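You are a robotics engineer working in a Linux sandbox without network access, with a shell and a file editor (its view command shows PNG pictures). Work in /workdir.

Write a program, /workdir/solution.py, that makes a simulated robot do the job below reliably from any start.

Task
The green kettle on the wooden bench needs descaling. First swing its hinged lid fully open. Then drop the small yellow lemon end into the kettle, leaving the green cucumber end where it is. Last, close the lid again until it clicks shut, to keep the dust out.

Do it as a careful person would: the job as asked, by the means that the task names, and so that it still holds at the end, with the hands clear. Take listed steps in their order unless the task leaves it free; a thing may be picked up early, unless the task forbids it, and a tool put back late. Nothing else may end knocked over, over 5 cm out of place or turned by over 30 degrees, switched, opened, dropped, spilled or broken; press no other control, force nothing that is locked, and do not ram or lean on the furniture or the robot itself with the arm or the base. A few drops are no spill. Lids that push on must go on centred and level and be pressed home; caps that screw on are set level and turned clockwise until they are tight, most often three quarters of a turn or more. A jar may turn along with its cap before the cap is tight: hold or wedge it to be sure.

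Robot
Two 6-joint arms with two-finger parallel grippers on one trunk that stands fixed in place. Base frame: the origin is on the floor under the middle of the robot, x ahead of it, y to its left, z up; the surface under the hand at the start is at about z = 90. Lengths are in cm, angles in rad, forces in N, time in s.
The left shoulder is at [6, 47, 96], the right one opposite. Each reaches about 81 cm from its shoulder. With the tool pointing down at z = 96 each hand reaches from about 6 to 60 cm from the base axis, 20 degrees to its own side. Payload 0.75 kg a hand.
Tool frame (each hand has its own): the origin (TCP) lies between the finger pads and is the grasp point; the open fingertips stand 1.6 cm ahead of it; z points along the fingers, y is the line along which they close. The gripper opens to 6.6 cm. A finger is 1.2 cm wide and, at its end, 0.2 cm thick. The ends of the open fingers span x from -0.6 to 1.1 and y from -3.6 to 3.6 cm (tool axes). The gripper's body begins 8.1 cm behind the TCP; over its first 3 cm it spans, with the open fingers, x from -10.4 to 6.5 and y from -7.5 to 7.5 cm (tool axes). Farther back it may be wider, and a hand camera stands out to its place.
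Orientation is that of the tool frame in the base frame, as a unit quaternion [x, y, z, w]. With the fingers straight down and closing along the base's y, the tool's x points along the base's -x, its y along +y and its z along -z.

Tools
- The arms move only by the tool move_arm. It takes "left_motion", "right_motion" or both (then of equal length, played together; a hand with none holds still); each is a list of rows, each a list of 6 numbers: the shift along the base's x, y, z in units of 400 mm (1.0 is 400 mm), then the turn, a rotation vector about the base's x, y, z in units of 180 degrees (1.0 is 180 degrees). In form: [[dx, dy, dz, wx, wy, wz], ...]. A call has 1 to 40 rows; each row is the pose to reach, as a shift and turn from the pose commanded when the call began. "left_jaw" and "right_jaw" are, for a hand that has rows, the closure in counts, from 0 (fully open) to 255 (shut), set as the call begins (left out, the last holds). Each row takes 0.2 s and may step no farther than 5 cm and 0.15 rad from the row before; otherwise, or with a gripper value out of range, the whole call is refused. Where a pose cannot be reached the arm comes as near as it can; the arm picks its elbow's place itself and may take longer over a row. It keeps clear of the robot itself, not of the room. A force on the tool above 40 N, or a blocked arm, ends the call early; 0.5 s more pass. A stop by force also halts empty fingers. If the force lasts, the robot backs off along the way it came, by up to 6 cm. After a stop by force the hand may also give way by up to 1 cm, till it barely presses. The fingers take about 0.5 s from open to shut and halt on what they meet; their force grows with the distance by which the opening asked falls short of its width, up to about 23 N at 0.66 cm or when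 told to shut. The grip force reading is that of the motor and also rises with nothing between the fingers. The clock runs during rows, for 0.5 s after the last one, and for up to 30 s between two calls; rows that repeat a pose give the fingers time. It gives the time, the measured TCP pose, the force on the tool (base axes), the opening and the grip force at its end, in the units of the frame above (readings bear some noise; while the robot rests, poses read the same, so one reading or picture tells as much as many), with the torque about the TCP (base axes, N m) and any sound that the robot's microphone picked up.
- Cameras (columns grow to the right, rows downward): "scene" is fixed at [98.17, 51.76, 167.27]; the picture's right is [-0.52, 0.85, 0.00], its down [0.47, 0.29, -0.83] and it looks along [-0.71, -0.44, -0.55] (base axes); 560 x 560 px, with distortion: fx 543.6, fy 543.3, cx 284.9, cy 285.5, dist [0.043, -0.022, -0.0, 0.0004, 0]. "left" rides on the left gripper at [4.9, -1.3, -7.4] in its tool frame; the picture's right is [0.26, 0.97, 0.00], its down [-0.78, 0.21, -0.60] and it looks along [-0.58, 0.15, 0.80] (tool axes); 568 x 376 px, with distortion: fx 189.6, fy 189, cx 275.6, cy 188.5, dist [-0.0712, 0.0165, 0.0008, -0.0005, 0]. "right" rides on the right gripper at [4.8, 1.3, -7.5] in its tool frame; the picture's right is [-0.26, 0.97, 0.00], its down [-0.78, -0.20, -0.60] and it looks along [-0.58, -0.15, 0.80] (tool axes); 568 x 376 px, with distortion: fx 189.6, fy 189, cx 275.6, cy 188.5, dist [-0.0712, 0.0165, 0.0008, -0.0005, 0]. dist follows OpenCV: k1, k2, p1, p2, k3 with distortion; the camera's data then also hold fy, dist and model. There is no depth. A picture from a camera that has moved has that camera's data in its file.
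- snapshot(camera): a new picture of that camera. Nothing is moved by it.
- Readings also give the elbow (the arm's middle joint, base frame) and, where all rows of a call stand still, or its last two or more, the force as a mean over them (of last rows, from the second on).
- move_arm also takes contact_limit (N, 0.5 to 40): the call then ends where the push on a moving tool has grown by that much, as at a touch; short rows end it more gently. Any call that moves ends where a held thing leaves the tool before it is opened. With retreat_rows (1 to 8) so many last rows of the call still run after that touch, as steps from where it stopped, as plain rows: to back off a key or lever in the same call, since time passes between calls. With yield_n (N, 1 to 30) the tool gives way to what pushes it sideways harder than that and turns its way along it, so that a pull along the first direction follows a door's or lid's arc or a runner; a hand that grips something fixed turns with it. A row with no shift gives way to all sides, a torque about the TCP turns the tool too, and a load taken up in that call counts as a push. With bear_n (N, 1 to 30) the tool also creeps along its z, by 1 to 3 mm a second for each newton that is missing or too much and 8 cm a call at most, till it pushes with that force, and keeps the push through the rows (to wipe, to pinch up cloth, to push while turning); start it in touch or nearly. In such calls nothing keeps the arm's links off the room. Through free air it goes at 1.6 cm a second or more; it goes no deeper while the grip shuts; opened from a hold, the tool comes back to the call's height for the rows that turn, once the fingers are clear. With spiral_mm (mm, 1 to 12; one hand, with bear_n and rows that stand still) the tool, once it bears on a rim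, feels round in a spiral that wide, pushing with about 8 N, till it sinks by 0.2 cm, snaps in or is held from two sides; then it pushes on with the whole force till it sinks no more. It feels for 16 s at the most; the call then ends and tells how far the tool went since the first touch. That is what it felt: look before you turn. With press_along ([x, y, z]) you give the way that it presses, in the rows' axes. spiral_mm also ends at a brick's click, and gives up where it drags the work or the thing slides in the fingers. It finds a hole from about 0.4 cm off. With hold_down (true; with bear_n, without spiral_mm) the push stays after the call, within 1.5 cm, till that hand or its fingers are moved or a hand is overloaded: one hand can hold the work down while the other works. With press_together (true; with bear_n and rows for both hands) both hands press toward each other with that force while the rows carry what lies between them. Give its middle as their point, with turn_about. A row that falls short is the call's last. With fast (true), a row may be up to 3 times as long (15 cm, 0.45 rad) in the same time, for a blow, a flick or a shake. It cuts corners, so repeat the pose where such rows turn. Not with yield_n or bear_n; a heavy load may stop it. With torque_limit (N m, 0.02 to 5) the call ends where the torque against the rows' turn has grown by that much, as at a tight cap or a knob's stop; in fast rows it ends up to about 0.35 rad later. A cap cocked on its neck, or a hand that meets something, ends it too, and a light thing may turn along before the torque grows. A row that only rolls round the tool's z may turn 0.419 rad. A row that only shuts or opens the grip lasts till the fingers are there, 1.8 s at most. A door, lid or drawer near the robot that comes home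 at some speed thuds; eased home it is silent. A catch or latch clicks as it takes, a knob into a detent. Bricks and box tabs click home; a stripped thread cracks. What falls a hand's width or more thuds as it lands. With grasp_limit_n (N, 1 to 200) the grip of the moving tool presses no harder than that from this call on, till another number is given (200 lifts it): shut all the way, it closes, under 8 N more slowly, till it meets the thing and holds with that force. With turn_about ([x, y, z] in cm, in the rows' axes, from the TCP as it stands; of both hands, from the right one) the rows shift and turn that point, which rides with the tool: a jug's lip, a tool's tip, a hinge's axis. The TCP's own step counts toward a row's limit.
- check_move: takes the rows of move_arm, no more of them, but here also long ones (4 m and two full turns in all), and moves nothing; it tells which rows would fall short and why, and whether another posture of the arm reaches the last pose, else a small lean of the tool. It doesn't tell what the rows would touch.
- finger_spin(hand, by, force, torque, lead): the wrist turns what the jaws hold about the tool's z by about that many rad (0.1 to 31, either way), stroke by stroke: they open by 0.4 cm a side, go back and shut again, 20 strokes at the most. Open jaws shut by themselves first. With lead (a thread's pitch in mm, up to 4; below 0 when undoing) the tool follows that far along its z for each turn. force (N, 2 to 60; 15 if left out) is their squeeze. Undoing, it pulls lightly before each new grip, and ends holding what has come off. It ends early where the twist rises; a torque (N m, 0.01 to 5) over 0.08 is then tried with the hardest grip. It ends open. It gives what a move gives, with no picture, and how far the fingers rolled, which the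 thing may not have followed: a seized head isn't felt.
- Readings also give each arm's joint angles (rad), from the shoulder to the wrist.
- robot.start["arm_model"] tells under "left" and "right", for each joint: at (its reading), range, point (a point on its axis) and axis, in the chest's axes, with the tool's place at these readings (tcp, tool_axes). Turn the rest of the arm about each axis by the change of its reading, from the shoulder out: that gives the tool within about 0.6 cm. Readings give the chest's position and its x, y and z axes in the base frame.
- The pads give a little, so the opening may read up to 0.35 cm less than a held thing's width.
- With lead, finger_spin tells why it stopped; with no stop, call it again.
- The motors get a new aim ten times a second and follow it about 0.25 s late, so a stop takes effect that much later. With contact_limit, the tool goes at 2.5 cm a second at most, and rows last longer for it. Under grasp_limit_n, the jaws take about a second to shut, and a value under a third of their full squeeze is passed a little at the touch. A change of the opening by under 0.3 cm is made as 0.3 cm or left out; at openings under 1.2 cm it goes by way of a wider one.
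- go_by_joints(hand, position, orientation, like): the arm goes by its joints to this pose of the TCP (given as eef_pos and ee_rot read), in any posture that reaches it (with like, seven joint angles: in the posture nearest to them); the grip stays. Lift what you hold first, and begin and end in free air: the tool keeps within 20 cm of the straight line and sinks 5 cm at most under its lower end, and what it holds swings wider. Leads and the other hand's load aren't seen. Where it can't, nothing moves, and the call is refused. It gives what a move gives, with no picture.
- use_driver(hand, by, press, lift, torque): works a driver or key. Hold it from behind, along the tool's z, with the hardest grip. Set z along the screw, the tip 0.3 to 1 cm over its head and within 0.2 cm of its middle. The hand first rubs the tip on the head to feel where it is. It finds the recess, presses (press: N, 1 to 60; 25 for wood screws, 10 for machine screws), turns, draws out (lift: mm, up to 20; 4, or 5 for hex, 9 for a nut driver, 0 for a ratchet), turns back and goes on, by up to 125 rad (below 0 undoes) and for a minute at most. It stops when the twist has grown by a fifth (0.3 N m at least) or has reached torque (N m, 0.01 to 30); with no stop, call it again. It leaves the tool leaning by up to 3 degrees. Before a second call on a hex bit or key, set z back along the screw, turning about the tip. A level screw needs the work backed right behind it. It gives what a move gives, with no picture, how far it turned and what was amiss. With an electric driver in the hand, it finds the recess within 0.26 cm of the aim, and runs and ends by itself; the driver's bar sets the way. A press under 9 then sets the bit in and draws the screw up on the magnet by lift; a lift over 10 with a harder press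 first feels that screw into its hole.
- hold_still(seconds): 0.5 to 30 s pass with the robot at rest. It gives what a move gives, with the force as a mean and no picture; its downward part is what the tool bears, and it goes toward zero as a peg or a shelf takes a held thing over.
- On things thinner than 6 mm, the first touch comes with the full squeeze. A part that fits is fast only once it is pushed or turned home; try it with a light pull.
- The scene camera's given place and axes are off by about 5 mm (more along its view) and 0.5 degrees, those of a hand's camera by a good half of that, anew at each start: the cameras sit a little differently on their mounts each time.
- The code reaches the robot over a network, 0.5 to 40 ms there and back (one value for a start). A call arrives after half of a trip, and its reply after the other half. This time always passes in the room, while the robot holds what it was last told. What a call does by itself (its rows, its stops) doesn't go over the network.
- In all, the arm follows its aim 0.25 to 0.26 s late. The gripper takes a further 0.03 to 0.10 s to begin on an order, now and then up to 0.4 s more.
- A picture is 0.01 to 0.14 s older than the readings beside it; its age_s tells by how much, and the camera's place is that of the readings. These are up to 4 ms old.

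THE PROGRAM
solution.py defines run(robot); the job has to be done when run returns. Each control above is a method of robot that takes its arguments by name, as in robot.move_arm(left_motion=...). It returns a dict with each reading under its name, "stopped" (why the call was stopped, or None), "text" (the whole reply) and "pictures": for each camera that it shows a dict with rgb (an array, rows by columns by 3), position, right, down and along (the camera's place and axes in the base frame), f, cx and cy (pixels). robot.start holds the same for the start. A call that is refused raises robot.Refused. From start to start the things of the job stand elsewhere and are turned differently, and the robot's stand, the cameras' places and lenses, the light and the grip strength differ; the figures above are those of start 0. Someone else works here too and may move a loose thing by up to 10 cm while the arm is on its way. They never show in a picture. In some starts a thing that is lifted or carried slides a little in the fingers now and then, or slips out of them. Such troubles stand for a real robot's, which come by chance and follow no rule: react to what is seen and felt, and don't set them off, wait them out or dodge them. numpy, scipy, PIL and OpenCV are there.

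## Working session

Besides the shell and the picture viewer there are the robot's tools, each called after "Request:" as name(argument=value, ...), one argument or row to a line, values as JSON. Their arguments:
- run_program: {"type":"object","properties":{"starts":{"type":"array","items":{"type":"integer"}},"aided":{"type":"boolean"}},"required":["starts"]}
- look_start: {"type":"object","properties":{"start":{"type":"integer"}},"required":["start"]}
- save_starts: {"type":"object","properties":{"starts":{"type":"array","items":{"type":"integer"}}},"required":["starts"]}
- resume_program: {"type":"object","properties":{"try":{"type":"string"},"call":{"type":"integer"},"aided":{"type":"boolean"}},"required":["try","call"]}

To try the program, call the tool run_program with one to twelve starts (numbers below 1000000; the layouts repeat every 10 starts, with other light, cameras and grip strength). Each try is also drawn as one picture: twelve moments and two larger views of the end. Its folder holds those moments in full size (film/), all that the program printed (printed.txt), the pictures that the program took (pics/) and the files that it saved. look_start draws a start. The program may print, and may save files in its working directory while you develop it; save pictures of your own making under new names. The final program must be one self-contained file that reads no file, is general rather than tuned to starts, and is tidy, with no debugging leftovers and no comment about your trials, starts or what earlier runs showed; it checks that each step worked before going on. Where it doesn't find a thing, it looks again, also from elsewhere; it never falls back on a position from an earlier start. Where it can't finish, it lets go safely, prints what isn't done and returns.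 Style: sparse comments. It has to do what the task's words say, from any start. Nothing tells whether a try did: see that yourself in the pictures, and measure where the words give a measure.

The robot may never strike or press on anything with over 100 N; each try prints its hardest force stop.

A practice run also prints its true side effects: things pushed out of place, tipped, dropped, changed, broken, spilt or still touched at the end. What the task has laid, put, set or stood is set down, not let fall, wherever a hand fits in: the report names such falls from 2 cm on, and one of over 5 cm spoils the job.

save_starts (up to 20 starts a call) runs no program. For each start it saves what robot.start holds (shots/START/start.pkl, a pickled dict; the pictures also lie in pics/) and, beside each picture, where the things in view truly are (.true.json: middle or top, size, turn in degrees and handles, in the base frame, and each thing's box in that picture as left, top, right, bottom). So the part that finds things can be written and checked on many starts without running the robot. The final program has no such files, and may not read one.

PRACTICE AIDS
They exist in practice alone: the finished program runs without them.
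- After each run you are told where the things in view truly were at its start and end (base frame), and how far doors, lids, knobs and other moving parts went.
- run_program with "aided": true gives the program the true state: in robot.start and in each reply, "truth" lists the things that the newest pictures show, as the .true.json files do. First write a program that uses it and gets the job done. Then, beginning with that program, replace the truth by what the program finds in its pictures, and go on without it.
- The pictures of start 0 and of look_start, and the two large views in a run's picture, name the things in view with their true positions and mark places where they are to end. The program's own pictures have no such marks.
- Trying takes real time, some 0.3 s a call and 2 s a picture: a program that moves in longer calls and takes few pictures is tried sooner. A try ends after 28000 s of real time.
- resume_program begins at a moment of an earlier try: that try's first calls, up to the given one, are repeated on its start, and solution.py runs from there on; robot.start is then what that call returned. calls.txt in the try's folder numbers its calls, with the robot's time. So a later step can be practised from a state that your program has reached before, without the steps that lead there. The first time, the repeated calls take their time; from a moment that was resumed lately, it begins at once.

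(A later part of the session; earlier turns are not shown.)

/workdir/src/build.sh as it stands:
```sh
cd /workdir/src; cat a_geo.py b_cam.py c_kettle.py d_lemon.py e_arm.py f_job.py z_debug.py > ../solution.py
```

Request:
run_program(
  starts=[402310,517841,73652,288193,904474,651235,137906,820567,366728,745089,59318,980240],
)

```text
start 402310: the program ran to its end; ended at 175 s after 102 calls; force stops 0; side effects: none; picture: runs/031_start402310/film.png
truly, at the start (base frame, cm): kettle lid middle [46.6, -1.0, 109.9], turned to -0.0 degrees (shut 0.0, open 82.0); lemon end middle [46.9, 11.2, 90.9], turned -73.0 degrees; kettle middle [49.4, -1.0, 99.8], turned 0.0 degrees; coffee bean tin middle [39.0, 61.0, 95.0], turned -90.0 degrees; cucumber end middle [40.0, 35.2, 90.9], turned 90.0 degrees; kitchen scale tare button middle [56.4, 53.5, 91.9], slid to -0.0 (shut 0.0, open 0.2); pasta drying rack middle [37.0, -79.0, 105.0], turned 0.0 degrees; washed lettuce leaf middle [59.0, -44.8, 92.7], turned 1.0 degrees; washed lettuce leaf middle [59.0, -52.6, 92.7], turned 7.0 degrees; beech board middle [59.0, -45.0, 90.7], turned -90.0 degrees; washed lettuce leaf middle [59.0, -37.0, 92.7], turned -5.0 degrees; pasta dough piece middle [54.5, -25.5, 90.8], turned -95.0 degrees; orange half middle [63.0, 38.0, 93.0], turned 90.0 degrees; orange half middle [63.0, 30.0, 93.0], turned 90.0 degrees; kitchen scale middle [65.0, 59.0, 90.9], turned -90.0 degrees
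truly, at the end (base frame, cm): kettle lid middle [46.6, -1.0, 109.9], turned to -0.0 degrees (shut 0.0, open 82.0); lemon end middle [47.3, -2.6, 92.3], turned -75.0 degrees; kettle middle [49.4, -1.1, 99.8], turned -1.0 degrees; kettle switch middle [51.7, -10.8, 92.2], turned to 0.0 degrees (shut 0.0, open 14.0); pasta dough piece middle [54.5, -25.5, 90.8], turned -95.0 degrees; pasta dough piece middle [54.5, -15.0, 90.8], turned -86.0 degrees; cucumber end middle [40.0, 35.2, 90.9], turned 90.0 degrees; juice glass middle [59.0, 19.5, 94.8], turned -90.0 degrees; ground beef ball middle [67.2, -17.0, 92.8], turned -97.0 degrees; lid middle [73.0, 19.5, 110.3], turned -90.0 degrees; ground beef ball middle [69.6, -21.6, 92.9], turned -103.0 degrees; orange half middle [63.0, 30.0, 93.0], turned 90.0 degrees; small plate middle [70.0, -18.0, 90.9], turned -90.0 degrees; beech board middle [59.0, -45.0, 90.7], turned -90.0 degrees; ground beef ball middle [72.6, -17.3, 92.5], turned -78.0 degrees; soda bottle middle [73.0, 19.5, 100.4], turned -90.0 degrees
truly, parts that move: kettle lid turns from 0 (shut) to 82 (open) degrees: -0 at the start, -0 to 82 on the way, -0 at the end; kitchen scale tare button slides from 0 (shut) to 2 (open) mm: -0 at the start, -0 to -0 on the way, -0 at the end; coffee mill wheel turns from 0 (shut) to 360 (open) degrees: -0 at the start, -0 to -0 on the way, -0 at the end; citrus press ram slides from 0 (shut) to 94 (open) mm: 0 at the start, 0 to 0 on the way, 0 at the end; patty press handle turns from 0 (shut) to 104 (open) degrees: -0 at the start, -0 to -0 on the way, -0 at the end; kettle switch turns from 0 (shut) to 14 (open) degrees: -0 at the start, -0 to -0 on the way, 0 at the end; soda maker head turns from 0 (shut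) to 100 (open) degrees: 99.9 at the start, 99.9 to 99.9 on the way, 99.9 at the end; pasta roller crank turns from 0 (shut) to 360 (open) degrees: -0 at the start, -0 to -0 on the way, -0 at the end

start 517841: the program ran to its end; ended at 164 s after 97 calls; force stops 2, the hardest at 40 N; side effects: none; picture: runs/031_start517841/film.png
truly, at the start (base frame, cm): kettle lid middle [46.6, -1.0, 109.9], turned to -0.0 degrees (shut 0.0, open 82.0); lemon end middle [41.4, 31.5, 90.9], turned 61.0 degrees; kettle middle [49.4, -1.0, 99.8], turned 0.0 degrees; coffee bean tin middle [39.0, 61.0, 95.0], turned -90.0 degrees; cucumber end middle [46.5, 32.0, 90.9], turned 90.0 degrees; kitchen scale tare button middle [56.4, 53.5, 91.9], slid to -0.0 (shut 0.0, open 0.2); pasta drying rack middle [37.0, -79.0, 105.0], turned 0.0 degrees; washed lettuce leaf middle [59.0, -44.8, 92.7], turned 1.0 degrees; washed lettuce leaf middle [59.0, -52.6, 92.7], turned 7.0 degrees; beech board middle [59.0, -45.0, 90.7], turned -90.0 degrees; washed lettuce leaf middle [59.0, -37.0, 92.7], turned -5.0 degrees; pasta dough piece middle [54.5, -25.5, 90.8], turned -95.0 degrees; orange half middle [63.0, 38.0, 93.0], turned 90.0 degrees; orange half middle [63.0, 30.0, 93.0], turned 90.0 degrees; kitchen scale middle [65.0, 59.0, 90.9], turned -90.0 degrees
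truly, at the end (base frame, cm): kettle lid middle [46.6, -1.0, 109.9], turned to -0.0 degrees (shut 0.0, open 82.0); lemon end middle [46.2, -1.7, 92.3], turned 20.0 degrees; kettle middle [49.4, -1.0, 99.8], turned 0.0 degrees; kettle switch middle [51.8, -10.7, 92.2], turned to 0.0 degrees (shut 0.0, open 14.0); pasta dough piece middle [54.5, -25.5, 90.8], turned -95.0 degrees; pasta dough piece middle [54.5, -15.0, 90.8], turned -86.0 degrees; cucumber end middle [46.5, 32.0, 90.9], turned 90.0 degrees; juice glass middle [59.0, 19.5, 94.8], turned -90.0 degrees; washed lettuce leaf middle [59.0, -37.0, 92.7], turned -5.0 degrees; ground beef ball middle [67.2, -17.0, 92.8], turned -97.0 degrees; ground beef ball middle [69.6, -21.6, 92.9], turned -103.0 degrees; lid middle [73.0, 19.5, 110.3], turned -90.0 degrees; washed lettuce leaf middle [59.0, -44.8, 92.7], turned 1.0 degrees; small plate middle [70.0, -18.0, 90.9], turned -90.0 degrees; orange half middle [63.0, 30.0, 93.0], turned 90.0 degrees; beech board middle [59.0, -45.0, 90.7], turned -90.0 degrees
truly, parts that move: kettle lid turns from 0 (shut) to 82 (open) degrees: -0 at the start, -0 to 82 on the way, -0 at the end; kitchen scale tare button slides from 0 (shut) to 2 (open) mm: -0 at the start, -0 to -0 on the way, -0 at the end; kettle switch turns from 0 (shut) to 14 (open) degrees: -0 at the start, -0 to -0 on the way, 0 at the end; patty press handle turns from 0 (shut) to 104 (open) degrees: -0 at the start, -0 to -0 on the way, -0 at the end

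start 73652: the program ran to its end; ended at 176 s after 103 calls; force stops 1, the hardest at 40 N; side effects: none; picture: runs/031_start73652/film.png
truly, at the start (base frame, cm): kettle lid middle [46.6, 4.0, 109.9], turned to -0.0 degrees (shut 0.0, open 82.0); lemon end middle [34.4, 18.2, 90.9], turned -87.0 degrees; kettle middle [49.4, 4.0, 99.8], turned 0.0 degrees; coffee bean tin middle [39.0, 66.0, 95.0], turned -90.0 degrees; cucumber end middle [40.0, 30.0, 90.9], turned 90.0 degrees; pasta drying rack middle [37.0, -74.0, 105.0], turned 0.0 degrees; washed lettuce leaf middle [59.0, -47.6, 92.7], turned 7.0 degrees; kitchen scale tare button middle [56.4, 58.5, 91.9], slid to -0.0 (shut 0.0, open 0.2); washed lettuce leaf middle [59.0, -39.8, 92.7], turned 1.0 degrees; beech board middle [59.0, -40.0, 90.7], turned -90.0 degrees; orange half middle [63.0, 43.0, 93.0], turned 90.0 degrees; orange half middle [63.0, 35.0, 93.0], turned 90.0 degrees; juice glass middle [59.0, 24.5, 94.8], turned -90.0 degrees
truly, at the end (base frame, cm): kettle lid middle [46.4, 4.2, 109.9], turned to -0.0 degrees (shut 0.0, open 82.0); kettle middle [49.2, 4.3, 99.8], turned 3.0 degrees; cucumber end middle [40.0, 30.0, 90.9], turned 90.0 degrees; kettle switch middle [52.1, -5.2, 92.2], turned to 0.0 degrees (shut 0.0, open 14.0); juice glass middle [59.0, 24.5, 94.8], turned -90.0 degrees; pasta dough piece middle [54.5, -10.0, 90.8], turned -86.0 degrees; lid middle [73.0, 24.5, 110.3], turned -90.0 degrees; pasta dough piece middle [54.5, -20.5, 90.8], turned -95.0 degrees; orange half middle [63.0, 35.0, 93.0], turned 90.0 degrees; ground beef ball middle [67.2, -12.0, 92.8], turned -97.0 degrees; washed lettuce leaf middle [59.0, -32.0, 92.7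], turned -5.0 degrees; soda bottle middle [73.0, 24.5, 100.4], turned -90.0 degrees; ground beef ball middle [69.6, -16.6, 92.9], turned -103.0 degrees; orange half middle [63.0, 43.0, 93.0], turned 90.0 degrees; patty press handle middle [76.9, 10.0, 103.7], turned to -0.0 degrees (shut 0.0, open 104.0); small plate middle [70.0, -13.0, 90.9], turned -90.0 degrees
truly, parts that move: kettle lid turns from 0 (shut) to 82 (open) degrees: -0 at the start, -0 to 82 on the way, -0 at the end; kitchen scale tare button slides from 0 (shut) to 2 (open) mm: -0 at the start, -0 to -0 on the way, -0 at the end; citrus press ram slides from 0 (shut) to 94 (open) mm: 0 at the start, 0 to 0 on the way, 0 at the end; coffee mill wheel turns from 0 (shut) to 360 (open) degrees: -0 at the start, -0 to -0 on the way, -0 at the end; patty press handle turns from 0 (shut) to 104 (open) degrees: -0 at the start, -0 to -0 on the way, -0 at the end; kettle switch turns from 0 (shut) to 14 (open) degrees: -0 at the start, -0 to -0 on the way, 0 at the end

start 288193: the program ran to its end; ended at 166 s after 98 calls; force stops 1, the hardest at 40 N; side effects: none; picture: runs/031_start288193/film.png
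truly, at the start (base frame, cm): kettle lid middle [46.6, -1.0, 109.9], turned to -0.0 degrees (shut 0.0, open 82.0); lemon end middle [30.6, 9.9, 90.9], turned 4.0 degrees; kettle middle [49.4, -1.0, 99.8], turned 0.0 degrees; coffee bean tin middle [39.0, 61.0, 95.0], turned -90.0 degrees; cucumber end middle [40.0, 25.5, 90.9], turned 90.0 degrees; kitchen scale tare button middle [56.4, 53.5, 91.9], slid to -0.0 (shut 0.0, open 0.2); pasta drying rack middle [37.0, -79.0, 105.0], turned 0.0 degrees; washed lettuce leaf middle [59.0, -44.8, 92.7], turned 1.0 degrees; washed lettuce leaf middle [59.0, -52.6, 92.7], turned 7.0 degrees; beech board middle [59.0, -45.0, 90.7], turned -90.0 degrees; washed lettuce leaf middle [59.0, -37.0, 92.7], turned -5.0 degrees; pasta dough piece middle [54.5, -25.5, 90.8], turned -95.0 degrees; orange half middle [63.0, 38.0, 93.0], turned 90.0 degrees; orange half middle [63.0, 30.0, 93.0], turned 90.0 degrees; kitchen scale middle [65.0, 59.0, 90.9], turned -90.0 degrees
truly, at the end (base frame, cm): kettle lid middle [46.7, -1.1, 109.9], turned to -0.0 degrees (shut 0.0, open 82.0); lemon end middle [45.6, -1.5, 92.3], turned 1.0 degrees; kettle middle [49.5, -1.2, 99.8], turned -1.0 degrees; cucumber end middle [40.0, 25.5, 90.9], turned 90.0 degrees; kettle switch middle [51.8, -10.9, 92.2], turned to 0.0 degrees (shut 0.0, open 14.0); pasta dough piece middle [54.5, -15.0, 90.8], turned -86.0 degrees; pasta dough piece middle [54.5, -25.5, 90.8], turned -95.0 degrees; juice glass middle [59.0, 19.5, 94.8], turned -90.0 degrees; washed lettuce leaf middle [59.0, -37.0, 92.7], turned -5.0 degrees; ground beef ball middle [67.2, -17.0, 92.8], turned -97.0 degrees; ground beef ball middle [69.6, -21.6, 92.9], turned -103.0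 degrees; lid middle [73.0, 19.5, 110.3], turned -90.0 degrees; orange half middle [63.0, 30.0, 93.0], turned 90.0 degrees; small plate middle [70.0, -18.0, 90.9], turned -90.0 degrees; washed lettuce leaf middle [59.0, -44.8, 92.7], turned 1.0 degrees; beech board middle [59.0, -45.0, 90.7], turned -90.0 degrees
truly, parts that move: kettle lid turns from 0 (shut) to 82 (open) degrees: -0 at the start, -0 to 82 on the way, -0 at the end; kitchen scale tare button slides from 0 (shut) to 2 (open) mm: -0 at the start, -0 to -0 on the way, -0 at the end; kettle switch turns from 0 (shut) to 14 (open) degrees: -0 at the start, -0 to -0 on the way, 0 at the end; patty press handle turns from 0 (shut) to 104 (open) degrees: -0 at the start, -0 to -0 on the way, -0 at the end; soda maker head turns from 0 (shut) to 100 (open) degrees: 99.9 at the start, 99.9 to 99.9 on the way, 99.9 at the end

start 904474: the program ran to its end; ended at 171 s after 96 calls; force stops 0; side effects: none; picture: runs/031_start904474/film.png
truly, at the start (base frame, cm): kettle lid middle [46.6, -11.0, 109.9], turned to -0.0 degrees (shut 0.0, open 82.0); lemon end middle [33.9, 17.8, 90.9], turned 15.0 degrees; kettle middle [49.4, -11.0, 99.8], turned 0.0 degrees; coffee bean tin middle [39.0, 51.0, 95.0], turned -90.0 degrees; cucumber end middle [40.0, 30.8, 90.9], turned 90.0 degrees; kitchen scale tare button middle [56.4, 43.5, 91.9], slid to -0.0 (shut 0.0, open 0.2); pasta dough piece middle [54.5, -35.5, 90.8], turned -95.0 degrees; washed lettuce leaf middle [59.0, -47.0, 92.7], turned -5.0 degrees; washed lettuce leaf middle [59.0, -54.8, 92.7], turned 1.0 degrees; beech board middle [59.0, -55.0, 90.7], turned -90.0 degrees; washed lettuce leaf middle [59.0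, -62.6, 92.7], turned 7.0 degrees; pasta dough piece middle [54.5, -25.0, 90.8], turned -86.0 degrees; kitchen scale middle [65.0, 49.0, 90.9], turned -90.0 degrees; orange half middle [63.0, 28.0, 93.0], turned 90.0 degrees
truly, at the end (base frame, cm): kettle lid middle [46.6, -11.1, 109.9], turned to -0.0 degrees (shut 0.0, open 82.0); kettle middle [49.4, -11.2, 99.8], turned -1.0 degrees; juice glass middle [59.0, 9.5, 94.8], turned -90.0 degrees; kettle switch middle [51.7, -20.9, 92.2], turned to 0.0 degrees (shut 0.0, open 14.0); lid middle [73.0, 9.5, 110.3], turned -90.0 degrees; pasta dough piece middle [54.5, -35.5, 90.8], turned -95.0 degrees; pasta dough piece middle [54.5, -25.0, 90.8], turned -86.0 degrees; orange half middle [63.0, 20.0, 93.0], turned 90.0 degrees; washed lettuce leaf middle [59.0, -47.0, 92.7], turned -5.0 degrees; soda bottle middle [73.0, 9.5, 100.4], turned -90.0 degrees; ground beef ball middle [67.2, -27.0, 92.8], turned -97.0 degrees; cucumber end middle [40.0, 30.8, 90.9], turned 90.0 degrees; patty press handle middle [76.9, -5.0, 103.7], turned to -0.0 degrees (shut 0.0, open 104.0); ground beef ball middle [69.6, -31.6, 92.9], turned -103.0 degrees; patty press middle [67.0, -5.0, 91.8], turned -90.0 degrees; orange half middle [63.0, 28.0, 93.0], turned 90.0 degrees
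truly, parts that move: kettle lid turns from 0 (shut) to 82 (open) degrees: -0 at the start, -0 to 82 on the way, -0 at the end; kitchen scale tare button slides from 0 (shut) to 2 (open) mm: -0 at the start, -0 to -0 on the way, -0 at the end; kettle switch turns from 0 (shut) to 14 (open) degrees: -0 at the start, -0 to -0 on the way, 0 at the end; patty press handle turns from 0 (shut) to 104 (open) degrees: -0 at the start, -0 to -0 on the way, -0 at the end

start 651235: the program ran to its end; ended at 171 s after 101 calls; force stops 2, the hardest at 40 N; side effects: none; picture: runs/031_start651235/film.png
truly, at the start (base frame, cm): kettle lid middle [46.6, 4.0, 109.9], turned to -0.0 degrees (shut 0.0, open 82.0); lemon end middle [35.9, 28.2, 90.9], turned 5.0 degrees; kettle middle [49.4, 4.0, 99.8], turned 0.0 degrees; cucumber end middle [40.0, 50.8, 90.9], turned 90.0 degrees; coffee bean tin middle [39.0, 66.0, 95.0], turned -90.0 degrees; pasta drying rack middle [37.0, -74.0, 105.0], turned 0.0 degrees; washed lettuce leaf middle [59.0, -47.6, 92.7], turned 7.0 degrees; kitchen scale tare button middle [56.4, 58.5, 91.9], slid to -0.0 (shut 0.0, open 0.2); washed lettuce leaf middle [59.0, -39.8, 92.7], turned 1.0 degrees; beech board middle [59.0, -40.0, 90.7], turned -90.0 degrees; washed lettuce leaf middle [59.0, -32.0, 92.7], turned -5.0 degrees; orange half middle [63.0, 43.0, 93.0], turned 90.0 degrees; orange half middle [63.0, 35.0, 93.0], turned 90.0 degrees; juice glass middle [59.0, 24.5, 94.8], turned -90.0 degrees
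truly, at the end (base frame, cm): kettle lid middle [46.5, 4.1, 109.9], turned to -0.0 degrees (shut 0.0, open 82.0); kettle middle [49.3, 4.1, 99.8], turned 1.0 degrees; kettle switch middle [51.9, -5.6, 92.2], turned to 0.0 degrees (shut 0.0, open 14.0); juice glass middle [59.0, 24.5, 94.8], turned -90.0 degrees; pasta dough piece middle [54.5, -10.0, 90.8], turned -86.0 degrees; pasta dough piece middle [54.5, -20.5, 90.8], turned -95.0 degrees; lid middle [73.0, 24.5, 110.3], turned -90.0 degrees; orange half middle [63.0, 35.0, 93.0], turned 90.0 degrees; ground beef ball middle [67.2, -12.0, 92.8], turned -97.0 degrees; washed lettuce leaf middle [59.0, -32.0, 92.7], turned -5.0 degrees; soda bottle middle [73.0, 24.5, 100.4], turned -90.0 degrees; ground beef ball middle [69.6, -16.6, 92.9], turned -103.0 degrees; cucumber end middle [40.0, 50.8, 90.9], turned 90.0 degrees; orange half middle [63.0, 43.0, 93.0], turned 90.0 degrees; small plate middle [70.0, -13.0, 90.9], turned -90.0 degrees; patty press handle middle [76.9, 10.0, 103.7], turned to -0.0 degrees (shut 0.0, open 104.0)
truly, parts that move: kettle lid turns from 0 (shut) to 82 (open) degrees: -0 at the start, -0 to 82 on the way, -0 at the end; kitchen scale tare button slides from 0 (shut) to 2 (open) mm: -0 at the start, -0 to -0 on the way, -0 at the end; citrus press ram slides from 0 (shut) to 94 (open) mm: 0 at the start, 0 to 0 on the way, 0 at the end; coffee mill wheel turns from 0 (shut) to 360 (open) degrees: -0 at the start, -0 to -0 on the way, -0 at the end; patty press handle turns from 0 (shut) to 104 (open) degrees: -0 at the start, -0 to -0 on the way, -0 at the end; kettle switch turns from 0 (shut) to 14 (open) degrees: -0 at the start, -0 to -0 on the way, 0 at the end

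start 137906: the program ran to its end; ended at 368 s after 209 calls; force stops 0; side effects: none; picture: runs/031_start137906/film.png
truly, at the start (base frame, cm): kettle lid middle [46.6, -1.0, 109.9], turned to -0.0 degrees (shut 0.0, open 82.0); lemon end middle [29.3, 16.5, 90.9], turned 112.0 degrees; kettle middle [49.4, -1.0, 99.8], turned 0.0 degrees; coffee bean tin middle [39.0, 61.0, 95.0], turned -90.0 degrees; cucumber end middle [34.3, 32.0, 90.9], turned 90.0 degrees; kitchen scale tare button middle [56.4, 53.5, 91.9], slid to -0.0 (shut 0.0, open 0.2); pasta drying rack middle [37.0, -79.0, 105.0], turned 0.0 degrees; washed lettuce leaf middle [59.0, -44.8, 92.7], turned 1.0 degrees; washed lettuce leaf middle [59.0, -52.6, 92.7], turned 7.0 degrees; beech board middle [59.0, -45.0, 90.7], turned -90.0 degrees; washed lettuce leaf middle [59.0, -37.0, 92.7], turned -5.0 degrees; orange half middle [63.0, 38.0, 93.0], turned 90.0 degrees; orange half middle [63.0, 30.0, 93.0], turned 90.0 degrees; kitchen scale middle [65.0, 59.0, 90.9], turned -90.0 degrees
truly, at the end (base frame, cm): kettle lid middle [46.6, -0.8, 109.9], turned to -0.0 degrees (shut 0.0, open 82.0); kettle middle [49.4, -0.7, 99.8], turned 2.0 degrees; kettle switch middle [52.1, -10.3, 92.2], turned to 0.0 degrees (shut 0.0, open 14.0); pasta dough piece middle [54.5, -15.0, 90.8], turned -86.0 degrees; cucumber end middle [34.3, 32.0, 90.9], turned 90.0 degrees; juice glass middle [59.0, 19.5, 94.8], turned -90.0 degrees; pasta dough piece middle [54.5, -25.5, 90.8], turned -95.0 degrees; lid middle [73.0, 19.5, 110.3], turned -90.0 degrees; ground beef ball middle [67.2, -17.0, 92.8], turned -97.0 degrees; washed lettuce leaf middle [59.0, -37.0, 92.7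], turned -5.0 degrees; orange half middle [63.0, 30.0, 93.0], turned 90.0 degrees; ground beef ball middle [69.6, -21.6, 92.9], turned -103.0 degrees; soda bottle middle [73.0, 19.5, 100.4], turned -90.0 degrees; small plate middle [70.0, -18.0, 90.9], turned -90.0 degrees; orange half middle [63.0, 38.0, 93.0], turned 90.0 degrees; ground beef ball middle [72.6, -17.3, 92.5], turned -78.0 degrees
truly, parts that move: kettle lid turns from 0 (shut) to 82 (open) degrees: -0 at the start, -0 to 82 on the way, -0 at the end; kitchen scale tare button slides from 0 (shut) to 2 (open) mm: -0 at the start, -0 to -0 on the way, -0 at the end; coffee mill wheel turns from 0 (shut) to 360 (open) degrees: -0 at the start, -0 to -0 on the way, -0 at the end; citrus press ram slides from 0 (shut) to 94 (open) mm: 0 at the start, 0 to 0 on the way, 0 at the end; patty press handle turns from 0 (shut) to 104 (open) degrees: -0 at the start, -0 to -0 on the way, -0 at the end; kettle switch turns from 0 (shut) to 14 (open) degrees: -0 at the start, -0 to -0 on the way, 0 at the end

start 820567: the program ran to its end; ended at 163 s after 94 calls; force stops 1, the hardest at 40 N; side effects: none; picture: runs/031_start820567/film.png
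truly, at the start (base frame, cm): kettle lid middle [46.6, -1.0, 109.9], turned to -0.0 degrees (shut 0.0, open 82.0); lemon end middle [40.2, 16.5, 90.9], turned -96.0 degrees; kettle middle [49.4, -1.0, 99.8], turned 0.0 degrees; coffee bean tin middle [39.0, 61.0, 95.0], turned -90.0 degrees; cucumber end middle [40.0, 25.4, 90.9], turned 90.0 degrees; kitchen scale tare button middle [56.4, 53.5, 91.9], slid to -0.0 (shut 0.0, open 0.2); pasta drying rack middle [37.0, -79.0, 105.0], turned 0.0 degrees; washed lettuce leaf middle [59.0, -44.8, 92.7], turned 1.0 degrees; washed lettuce leaf middle [59.0, -52.6, 92.7], turned 7.0 degrees; beech board middle [59.0, -45.0, 90.7], turned -90.0 degrees; washed lettuce leaf middle [59.0, -37.0, 92.7], turned -5.0 degrees; orange half middle [63.0, 38.0, 93.0], turned 90.0 degrees; pasta dough piece middle [54.5, -25.5, 90.8], turned -95.0 degrees; orange half middle [63.0, 30.0, 93.0], turned 90.0 degrees; kitchen scale middle [65.0, 59.0, 90.9], turned -90.0 degrees
truly, at the end (base frame, cm): kettle lid middle [46.6, -1.0, 109.9], turned to -0.0 degrees (shut 0.0, open 82.0); lemon end middle [46.6, -3.1, 92.3], turned -122.0 degrees; kettle middle [49.4, -1.0, 99.8], turned 0.0 degrees; cucumber end middle [40.0, 25.4, 90.9], turned 90.0 degrees; kettle switch middle [51.8, -10.7, 92.2], turned to 0.0 degrees (shut 0.0, open 14.0); pasta dough piece middle [54.5, -15.0, 90.8], turned -86.0 degrees; pasta dough piece middle [54.5, -25.5, 90.8], turned -95.0 degrees; juice glass middle [59.0, 19.5, 94.8], turned -90.0 degrees; washed lettuce leaf middle [59.0, -37.0, 92.7], turned -5.0 degrees; ground beef ball middle [67.2, -17.0, 92.8], turned -97.0 degrees; ground beef ball middle [69.6, -21.6, 92.9], turned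 -103.0 degrees; lid middle [73.0, 19.5, 110.3], turned -90.0 degrees; small plate middle [70.0, -18.0, 90.9], turned -90.0 degrees; washed lettuce leaf middle [59.0, -44.8, 92.7], turned 1.0 degrees; orange half middle [63.0, 30.0, 93.0], turned 90.0 degrees; ground beef ball middle [72.6, -17.3, 92.5], turned -78.0 degrees
truly, parts that move: kettle lid turns from 0 (shut) to 82 (open) degrees: -0 at the start, -0 to 82 on the way, -0 at the end; kitchen scale tare button slides from 0 (shut) to 2 (open) mm: -0 at the start, -0 to -0 on the way, -0 at the end; kettle switch turns from 0 (shut) to 14 (open) degrees: -0 at the start, -0 to -0 on the way, 0 at the end; patty press handle turns from 0 (shut) to 104 (open) degrees: -0 at the start, -0 to -0 on the way, -0 at the end

start 366728: the program ran to its end; ended at 170 s after 97 calls; force stops 0; side effects: none; picture: runs/031_start366728/film.png
truly, at the start (base frame, cm): kettle lid middle [46.6, 4.0, 109.9], turned to -0.0 degrees (shut 0.0, open 82.0); lemon end middle [38.6, 15.3, 90.9], turned -13.0 degrees; kettle middle [49.4, 4.0, 99.8], turned 0.0 degrees; cucumber end middle [31.1, 37.0, 90.9], turned 90.0 degrees; coffee bean tin middle [39.0, 66.0, 95.0], turned -90.0 degrees; pasta drying rack middle [37.0, -74.0, 105.0], turned 0.0 degrees; washed lettuce leaf middle [59.0, -47.6, 92.7], turned 7.0 degrees; kitchen scale tare button middle [56.4, 58.5, 91.9], slid to -0.0 (shut 0.0, open 0.2); washed lettuce leaf middle [59.0, -39.8, 92.7], turned 1.0 degrees; beech board middle [59.0, -40.0, 90.7], turned -90.0 degrees; washed lettuce leaf middle [59.0, -32.0, 92.7], turned -5.0 degrees; orange half middle [63.0, 43.0, 93.0], turned 90.0 degrees; orange half middle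 [63.0, 35.0, 93.0], turned 90.0 degrees; juice glass middle [59.0, 24.5, 94.8], turned -90.0 degrees; pasta dough piece middle [54.5, -20.5, 90.8], turned -95.0 degrees
truly, at the end (base frame, cm): kettle lid middle [46.9, 3.9, 109.9], turned to -0.0 degrees (shut 0.0, open 82.0); kettle middle [49.7, 3.8, 99.8], turned -2.0 degrees; kettle switch middle [51.8, -6.0, 92.2], turned to 0.0 degrees (shut 0.0, open 14.0); juice glass middle [59.0, 24.5, 94.8], turned -90.0 degrees; pasta dough piece middle [54.5, -10.0, 90.8], turned -86.0 degrees; pasta dough piece middle [54.5, -20.5, 90.8], turned -95.0 degrees; lid middle [73.0, 24.5, 110.3], turned -90.0 degrees; cucumber end middle [31.1, 37.0, 90.9], turned 90.0 degrees; ground beef ball middle [67.2, -12.0, 92.8], turned -97.0 degrees; washed lettuce leaf middle [59.0, -32.0, 92.7], turned -5.0 degrees; soda bottle middle [73.0, 24.5, 100.4], turned -90.0 degrees; ground beef ball middle [69.6, -16.6, 92.9], turned -103.0 degrees; orange half middle [63.0, 43.0, 93.0], turned 90.0 degrees; small plate middle [70.0, -13.0, 90.9], turned -90.0 degrees; patty press handle middle [76.9, 10.0, 103.7], turned to -0.0 degrees (shut 0.0, open 104.0); ground beef ball middle [72.6, -12.3, 92.5], turned -78.0 degrees
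truly, parts that move: kettle lid turns from 0 (shut) to 82 (open) degrees: -0 at the start, -0 to 82 on the way, -0 at the end; kitchen scale tare button slides from 0 (shut) to 2 (open) mm: -0 at the start, -0 to -0 on the way, -0 at the end; citrus press ram slides from 0 (shut) to 94 (open) mm: 0 at the start, 0 to 0 on the way, 0 at the end; coffee mill wheel turns from 0 (shut) to 360 (open) degrees: -0 at the start, -0 to -0 on the way, -0 at the end; patty press handle turns from 0 (shut) to 104 (open) degrees: -0 at the start, -0 to -0 on the way, -0 at the end; kettle switch turns from 0 (shut) to 14 (open) degrees: -0 at the start, -0 to -0 on the way, 0 at the end

start 745089: the program ran to its end; ended at 163 s after 94 calls; force stops 0; side effects: none; picture: runs/031_start745089/film.png
truly, at the start (base frame, cm): kettle lid middle [46.6, -1.0, 109.9], turned to -0.0 degrees (shut 0.0, open 82.0); lemon end middle [32.9, 23.5, 90.9], turned -166.0 degrees; kettle middle [49.4, -1.0, 99.8], turned 0.0 degrees; coffee bean tin middle [39.0, 61.0, 95.0], turned -90.0 degrees; cucumber end middle [40.0, 28.4, 90.9], turned 90.0 degrees; kitchen scale tare button middle [56.4, 53.5, 91.9], slid to -0.0 (shut 0.0, open 0.2); pasta drying rack middle [37.0, -79.0, 105.0], turned 0.0 degrees; washed lettuce leaf middle [59.0, -44.8, 92.7], turned 1.0 degrees; washed lettuce leaf middle [59.0, -52.6, 92.7], turned 7.0 degrees; beech board middle [59.0, -45.0, 90.7], turned -90.0 degrees; washed lettuce leaf middle [59.0, -37.0, 92.7], turned -5.0 degrees; pasta dough piece middle [54.5, -25.5, 90.8], turned -95.0 degrees; orange half middle [63.0, 38.0, 93.0], turned 90.0 degrees; orange half middle [63.0, 30.0, 93.0], turned 90.0 degrees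; kitchen scale middle [65.0, 59.0, 90.9], turned -90.0 degrees
truly, at the end (base frame, cm): kettle lid middle [46.6, -1.0, 109.9], turned to -0.0 degrees (shut 0.0, open 82.0); lemon end middle [45.2, -0.9, 92.3], turned 180.0 degrees; kettle middle [49.4, -1.0, 99.8], turned 0.0 degrees; cucumber end middle [40.0, 28.4, 90.9], turned 90.0 degrees; kettle switch middle [51.8, -10.7, 92.2], turned to 0.0 degrees (shut 0.0, open 14.0); pasta dough piece middle [54.5, -25.5, 90.8], turned -95.0 degrees; pasta dough piece middle [54.5, -15.0, 90.8], turned -86.0 degrees; juice glass middle [59.0, 19.5, 94.8], turned -90.0 degrees; washed lettuce leaf middle [59.0, -37.0, 92.7], turned -5.0 degrees; ground beef ball middle [67.2, -17.0, 92.8], turned -97.0 degrees; ground beef ball middle [69.6, -21.6, 92.9], turned -103.0 degrees; lid middle [73.0, 19.5, 110.3], turned -90.0 degrees; small plate middle [70.0, -18.0, 90.9], turned -90.0 degrees; beech board middle [59.0, -45.0, 90.7], turned -90.0 degrees; ground beef ball middle [72.6, -17.3, 92.5], turned -78.0 degrees; soda bottle middle [73.0, 19.5, 100.4], turned -90.0 degrees
truly, parts that move: kettle lid turns from 0 (shut) to 82 (open) degrees: -0 at the start, -0 to 82 on the way, -0 at the end; kitchen scale tare button slides from 0 (shut) to 2 (open) mm: -0 at the start, -0 to -0 on the way, -0 at the end; kettle switch turns from 0 (shut) to 14 (open) degrees: -0 at the start, -0 to -0 on the way, 0 at the end; patty press handle turns from 0 (shut) to 104 (open) degrees: -0 at the start, -0 to -0 on the way, -0 at the end

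start 59318: the program ran to its end; ended at 170 s after 101 calls; force stops 2, the hardest at 40 N; side effects: none; picture: runs/031_start59318/film.png
truly, at the start (base frame, cm): kettle lid middle [46.6, 4.0, 109.9], turned to -0.0 degrees (shut 0.0, open 82.0); lemon end middle [38.6, 15.3, 90.9], turned -13.0 degrees; kettle middle [49.4, 4.0, 99.8], turned 0.0 degrees; cucumber end middle [31.1, 37.0, 90.9], turned 90.0 degrees; coffee bean tin middle [39.0, 66.0, 95.0], turned -90.0 degrees; pasta drying rack middle [37.0, -74.0, 105.0], turned 0.0 degrees; washed lettuce leaf middle [59.0, -47.6, 92.7], turned 7.0 degrees; kitchen scale tare button middle [56.4, 58.5, 91.9], slid to -0.0 (shut 0.0, open 0.2); washed lettuce leaf middle [59.0, -39.8, 92.7], turned 1.0 degrees; beech board middle [59.0, -40.0, 90.7], turned -90.0 degrees; washed lettuce leaf middle [59.0, -32.0, 92.7], turned -5.0 degrees; orange half middle [63.0, 43.0, 93.0], turned 90.0 degrees; orange half middle [63.0, 35.0, 93.0], turned 90.0 degrees; juice glass middle [59.0, 24.5, 94.8], turned -90.0 degrees
truly, at the end (base frame, cm): kettle lid middle [46.7, 4.0, 109.9], turned to -0.0 degrees (shut 0.0, open 82.0); kettle middle [49.5, 3.9, 99.8], turned 1.0 degrees; kettle switch middle [52.0, -5.7, 92.2], turned to 0.0 degrees (shut 0.0, open 14.0); pasta dough piece middle [54.5, -10.0, 90.8], turned -86.0 degrees; juice glass middle [59.0, 24.5, 94.8], turned -90.0 degrees; pasta dough piece middle [54.5, -20.5, 90.8], turned -95.0 degrees; cucumber end middle [31.1, 37.0, 90.9], turned 90.0 degrees; lid middle [73.0, 24.5, 110.3], turned -90.0 degrees; ground beef ball middle [67.2, -12.0, 92.8], turned -97.0 degrees; orange half middle [63.0, 35.0, 93.0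], turned 90.0 degrees; washed lettuce leaf middle [59.0, -32.0, 92.7], turned -5.0 degrees; soda bottle middle [73.0, 24.5, 100.4], turned -90.0 degrees; ground beef ball middle [69.6, -16.6, 92.9], turned -103.0 degrees; orange half middle [63.0, 43.0, 93.0], turned 90.0 degrees; small plate middle [70.0, -13.0, 90.9], turned -90.0 degrees; ground beef ball middle [72.6, -12.3, 92.5], turned -78.0 degrees
truly, parts that move: kettle lid turns from 0 (shut) to 82 (open) degrees: -0 at the start, -0 to 82 on the way, -0 at the end; kitchen scale tare button slides from 0 (shut) to 2 (open) mm: -0 at the start, -0 to -0 on the way, -0 at the end; citrus press ram slides from 0 (shut) to 94 (open) mm: 0 at the start, 0 to 0 on the way, 0 at the end; coffee mill wheel turns from 0 (shut) to 360 (open) degrees: -0 at the start, -0 to -0 on the way, -0 at the end; patty press handle turns from 0 (shut) to 104 (open) degrees: -0 at the start, -0 to -0 on the way, -0 at the end; kettle switch turns from 0 (shut) to 14 (open) degrees: -0 at the start, -0 to -0 on the way, 0 at the end

start 980240: the program ran to its end; ended at 163 s after 97 calls; force stops 1, the hardest at 40 N; side effects: none; picture: runs/031_start980240/film.png
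truly, at the start (base frame, cm): kettle lid middle [46.6, -1.0, 109.9], turned to -0.0 degrees (shut 0.0, open 82.0); lemon end middle [46.9, 11.2, 90.9], turned -73.0 degrees; kettle middle [49.4, -1.0, 99.8], turned 0.0 degrees; coffee bean tin middle [39.0, 61.0, 95.0], turned -90.0 degrees; cucumber end middle [40.0, 35.2, 90.9], turned 90.0 degrees; kitchen scale tare button middle [56.4, 53.5, 91.9], slid to -0.0 (shut 0.0, open 0.2); pasta drying rack middle [37.0, -79.0, 105.0], turned 0.0 degrees; washed lettuce leaf middle [59.0, -44.8, 92.7], turned 1.0 degrees; washed lettuce leaf middle [59.0, -52.6, 92.7], turned 7.0 degrees; beech board middle [59.0, -45.0, 90.7], turned -90.0 degrees; washed lettuce leaf middle [59.0, -37.0, 92.7], turned -5.0 degrees; pasta dough piece middle [54.5, -25.5, 90.8], turned -95.0 degrees; orange half middle [63.0, 38.0, 93.0], turned 90.0 degrees; orange half middle [63.0, 30.0, 93.0], turned 90.0 degrees; kitchen scale middle [65.0, 59.0, 90.9], turned -90.0 degrees
truly, at the end (base frame, cm): kettle lid middle [46.6, -1.0, 109.9], turned to -0.0 degrees (shut 0.0, open 82.0); lemon end middle [42.8, 1.0, 92.3], turned 146.0 degrees; kettle middle [49.4, -1.0, 99.8], turned 0.0 degrees; kettle switch middle [51.8, -10.7, 92.2], turned to 0.0 degrees (shut 0.0, open 14.0); pasta dough piece middle [54.5, -25.5, 90.8], turned -95.0 degrees; pasta dough piece middle [54.5, -15.0, 90.8], turned -86.0 degrees; cucumber end middle [40.0, 35.2, 90.9], turned 90.0 degrees; juice glass middle [59.0, 19.5, 94.8], turned -90.0 degrees; washed lettuce leaf middle [59.0, -37.0, 92.7], turned -5.0 degrees; ground beef ball middle [67.2, -17.0, 92.8], turned -97.0 degrees; ground beef ball middle [69.6, -21.6, 92.9], turned -103.0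 degrees; lid middle [73.0, 19.5, 110.3], turned -90.0 degrees; washed lettuce leaf middle [59.0, -44.8, 92.7], turned 1.0 degrees; small plate middle [70.0, -18.0, 90.9], turned -90.0 degrees; ground beef ball middle [72.6, -17.3, 92.5], turned -78.0 degrees; beech board middle [59.0, -45.0, 90.7], turned -90.0 degrees
truly, parts that move: kettle lid turns from 0 (shut) to 82 (open) degrees: -0 at the start, -0 to 82 on the way, -0 at the end; kitchen scale tare button slides from 0 (shut) to 2 (open) mm: -0 at the start, -0 to -0 on the way, -0 at the end; kettle switch turns from 0 (shut) to 14 (open) degrees: -0 at the start, -0 to -0 on the way, 0 at the end; patty press handle turns from 0 (shut) to 104 (open) degrees: -0 at the start, -0 to -0 on the way, -0 at the end
```

```bash
cd /workdir; md5sum solution.py runs/031_start137906/solution.py; for r in runs/031*; do echo "$r: $(cat $r/printed.txt | head -3)"; done; awk '{printf "%s:%s:%s ", $1, $2, substr($4,1,4)}' runs/031_start137906/calls.txt; echo; ls runs/031_start137906/pics | grep png | tr '\n' ' '
```

```text
71cbbe50bfbf3bec2e8242b728d34161  solution.py
71cbbe50bfbf3bec2e8242b728d34161  runs/031_start137906/solution.py
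runs/031_start137906: 
runs/031_start288193: 
runs/031_start366728: 
runs/031_start402310: 
runs/031_start517841: 
runs/031_start59318: 
runs/031_start651235: 
runs/031_start73652: 
runs/031_start745089: 
runs/031_start820567: 
runs/031_start904474: 
runs/031_start980240: 
1:0.3:snap 2:6.5:go_b 3:8.3:go_b 4:10.2:go_b 5:11.2:go_b 6:11.2:snap 7:15.1:go_b 8:16.5:go_b 9:16.5:snap 10:19.1:snap 11:23.6:move 12:23.6:snap 13:25.5:move 14:27.1:move 15:28.6:move 16:30.5:move 17:30.5:snap 18:32.4:move 19:32.4:snap 20:34.3:move 21:35.8:move 22:37.7:move 23:39.1:move 24:40.0:move 25:41.0:move 26:41.9:move 27:42.8:move 28:43.8:move 29:45.7:move 30:49.0:move 31:52.2:move 32:55.1:move 33:58.3:move 34:59.8:move 35:61.4:move 36:62.9:move 37:64.7:move 38:66.7:move 39:70.0:move 40:70.8:go_b 41:72.4:move 42:73.1:go_b 43:75.1:move 44:79.0:move 45:79.0:snap 46:82.4:move 47:82.5:snap 48:86.4:move 49:86.4:snap 50:88.8:snap 51:93.1:move 52:93.1:snap 53:94.9:move 54:96.5:move 55:98.0:move 56:100.0:move 57:100.0:snap 58:101.8:move 59:101.8:snap 60:103.7:move 61:105.2:move 62:106.9:move 63:108.3:move 64:109.2:move 65:110.2:move 66:111.1:move 67:113.0:move 68:116.2:move 69:118.9:move 70:122.5:move 71:125.3:move 72:127.3:move 73:130.8:move 74:131.6:go_b 75:133.2:move 76:133.9:go_b 77:135.9:move 78:139.4:move 79:139.5:snap 80:142.0:snap 81:145.9:move 82:145.9:snap 83:148.3:snap 84:152.8:move 85:152.8:snap 86:154.6:move 87:156.1:move 88:157.7:move 89:159.6:move 90:159.7:snap 91:161.5:move 92:161.5:snap 93:163.3:move 94:164.9:move 95:166.6:move 96:167.9:move 97:168.9:move 98:169.8:move 99:170.7:move 100:171.7:move 101:172.6:move 102:173.5:move 103:175.7:move 104:178.6:move 105:181.8:move 106:184.7:move 107:187.7:move 108:189.3:move 109:191.7:move 110:195.2:move 111:196.0:go_b 112:197.6:move 113:198.3:go_b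 114:200.3:move 115:204.0:move 116:204.1:snap 117:206.2:snap 118:210.1:move 119:210.1:snap 120:212.3:snap 121:216.5:move 122:216.5:snap 123:218.3:move 124:219.8:move 125:221.4:move 126:223.3:move 127:223.3:snap 128:225.2:move 129:225.2:snap 130:227.0:move 131:228.6:move 132:230.3:move 133:231.8:move 134:232.8:move 135:233.7:move 136:234.6:move 137:235.6:move 138:236.5:move 139:238.5:move 140:241.8:move 141:245.0:move 142:247.9:move 143:250.9:move 144:252.2:move 145:253.5:move 146:254.9:move 147:257.6:move 148:261.2:move 149:262.9:move 150:264.9:move 151:268.6:move 152:268.7:snap 153:271.1:snap 154:272.7:move 155:272.8:snap 156:276.1:go_b 157:277.9:go_b 158:279.6:go_b 159:281.3:go_b 160:281.3:snap 161:285.6:move 162:285.6:snap 163:287.2:move 164:287.2:snap 165:288.6:move 166:288.6:snap 167:290.0:move 168:291.5:move 169:294.8:move 170:296.4:move 171:296.4:snap 172:299.8:move 173:299.8:snap 174:304.2:move 175:305.3:move 176:307.1:move 177:308.4:move 178:310.6:move 179:312.0:go_b 180:313.4:go_b 181:314.6:move 182:314.6:snap 183:319.4:move 184:319.5:snap 185:322.2:move 186:322.3:snap 187:324.6:snap 188:328.8:move 189:328.9:snap 190:331.3:move 191:334.8:move 192:339.6:move 193:341.5:move 194:343.5:move 195:345.0:move 196:347.8:move 197:347.8:snap 198:350.5:snap 199:354.9:move 200:354.9:snap 201:357.2:move 202:358.5:move 203:360.1:move 204:361.0:move 205:362.0:move 206:363.8:move 207:365.1:move 208:365.1:snap 209:367.5:move 
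000_left.png 000_right.png 000_scene.png 001_scene.png 007_left.png 011_right.png 012_right.png 015_right.png 021_left.png 023_left.png 057_left.png 059_left.png 062_right.png 063_right.png 066_right.png 072_left.png 074_left.png 099_left.png 100_left.png 102_right.png 103_right.png 106_right.png 112_left.png 114_left.png 142_left.png 143_left.png 146_right.png 147_right.png 149_right.png 155_left.png 157_left.png 183_left.png 184_scene.png 186_right.png 191_left.png 194_left.png 196_left.png 198_left.png 203_left.png 205_right.png 215_left.png 217_left.png 220_left.png 221_left.png 223_left.png 232_left.png 233_left.png 235_left.png 244_left.png 
```

View /workdir/runs/031_start137906/film.png

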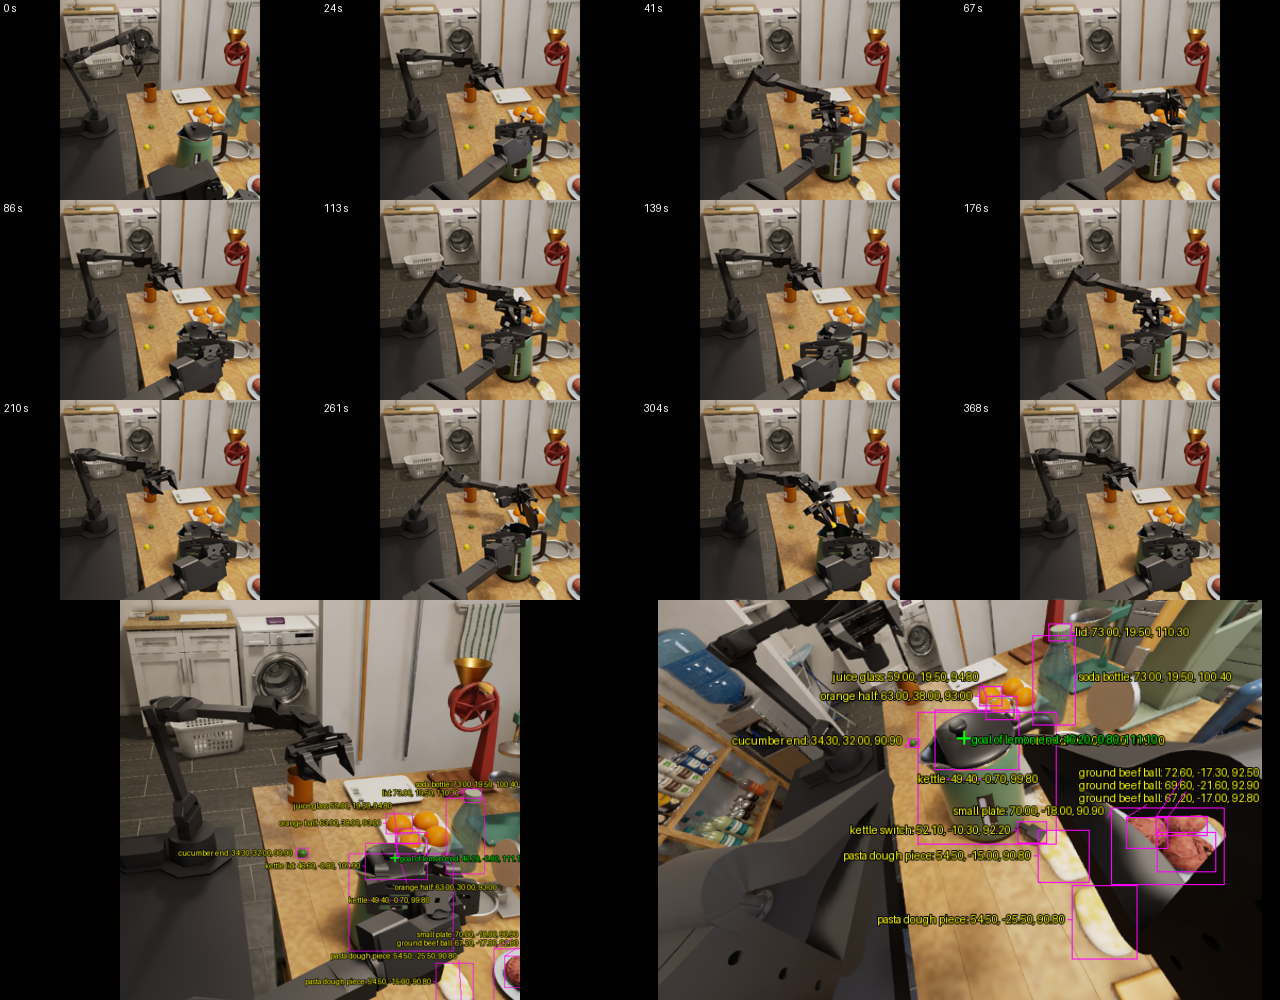

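```bash
cd /workdir; cp solution.py /workdir/final_v1.py; sh src/build.sh; echo built
```

```text
built
```

Request:
run_program(
  starts=[137906],
  aided=true,
)

```text
start 137906: the program ran to its end; ended at 177 s after 115 calls; force stops 0; side effects: none; picture: runs/032_start137906/film.png
truly, at the start (base frame, cm): kettle lid middle [46.6, -1.0, 109.9], turned to -0.0 degrees (shut 0.0, open 82.0); lemon end middle [29.3, 16.5, 90.9], turned 112.0 degrees; kettle middle [49.4, -1.0, 99.8], turned 0.0 degrees; coffee bean tin middle [39.0, 61.0, 95.0], turned -90.0 degrees; cucumber end middle [34.3, 32.0, 90.9], turned 90.0 degrees; kitchen scale tare button middle [56.4, 53.5, 91.9], slid to -0.0 (shut 0.0, open 0.2); pasta drying rack middle [37.0, -79.0, 105.0], turned 0.0 degrees; washed lettuce leaf middle [59.0, -44.8, 92.7], turned 1.0 degrees; washed lettuce leaf middle [59.0, -52.6, 92.7], turned 7.0 degrees; beech board middle [59.0, -45.0, 90.7], turned -90.0 degrees; washed lettuce leaf middle [59.0, -37.0, 92.7], turned -5.0 degrees; orange half middle [63.0, 38.0, 93.0], turned 90.0 degrees; orange half middle [63.0, 30.0, 93.0], turned 90.0 degrees; kitchen scale middle [65.0, 59.0, 90.9], turned -90.0 degrees
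truly, at the end (base frame, cm): kettle lid middle [46.6, -0.9, 109.9], turned to -0.0 degrees (shut 0.0, open 82.0); kettle middle [49.4, -0.9, 99.8], turned 1.0 degrees; kettle switch middle [52.0, -10.5, 92.2], turned to 0.0 degrees (shut 0.0, open 14.0); juice glass middle [59.0, 19.5, 94.8], turned -90.0 degrees; cucumber end middle [34.3, 32.0, 90.9], turned 90.0 degrees; pasta dough piece middle [54.5, -15.0, 90.8], turned -86.0 degrees; pasta dough piece middle [54.5, -25.5, 90.8], turned -95.0 degrees; lid middle [73.0, 19.5, 110.3], turned -90.0 degrees; ground beef ball middle [67.2, -17.0, 92.8], turned -97.0 degrees; orange half middle [63.0, 30.0, 93.0], turned 90.0 degrees; washed lettuce leaf middle [59.0, -37.0, 92.7], turned -5.0 degrees; soda bottle middle [73.0, 19.5, 100.4], turned -90.0 degrees; ground beef ball middle [69.6, -21.6, 92.9], turned -103.0 degrees; orange half middle [63.0, 38.0, 93.0], turned 90.0 degrees; small plate middle [70.0, -18.0, 90.9], turned -90.0 degrees; ground beef ball middle [72.6, -17.3, 92.5], turned -78.0 degrees
truly, parts that move: kettle lid turns from 0 (shut) to 82 (open) degrees: -0 at the start, -0 to 82 on the way, -0 at the end; kitchen scale tare button slides from 0 (shut) to 2 (open) mm: -0 at the start, -0 to -0 on the way, -0 at the end; coffee mill wheel turns from 0 (shut) to 360 (open) degrees: -0 at the start, -0 to -0 on the way, -0 at the end; citrus press ram slides from 0 (shut) to 94 (open) mm: 0 at the start, 0 to 0 on the way, 0 at the end; patty press handle turns from 0 (shut) to 104 (open) degrees: -0 at the start, -0 to -0 on the way, -0 at the end; kettle switch turns from 0 (shut) to 14 (open) degrees: -0 at the start, -0 to -0 on the way, 0 at the end
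```

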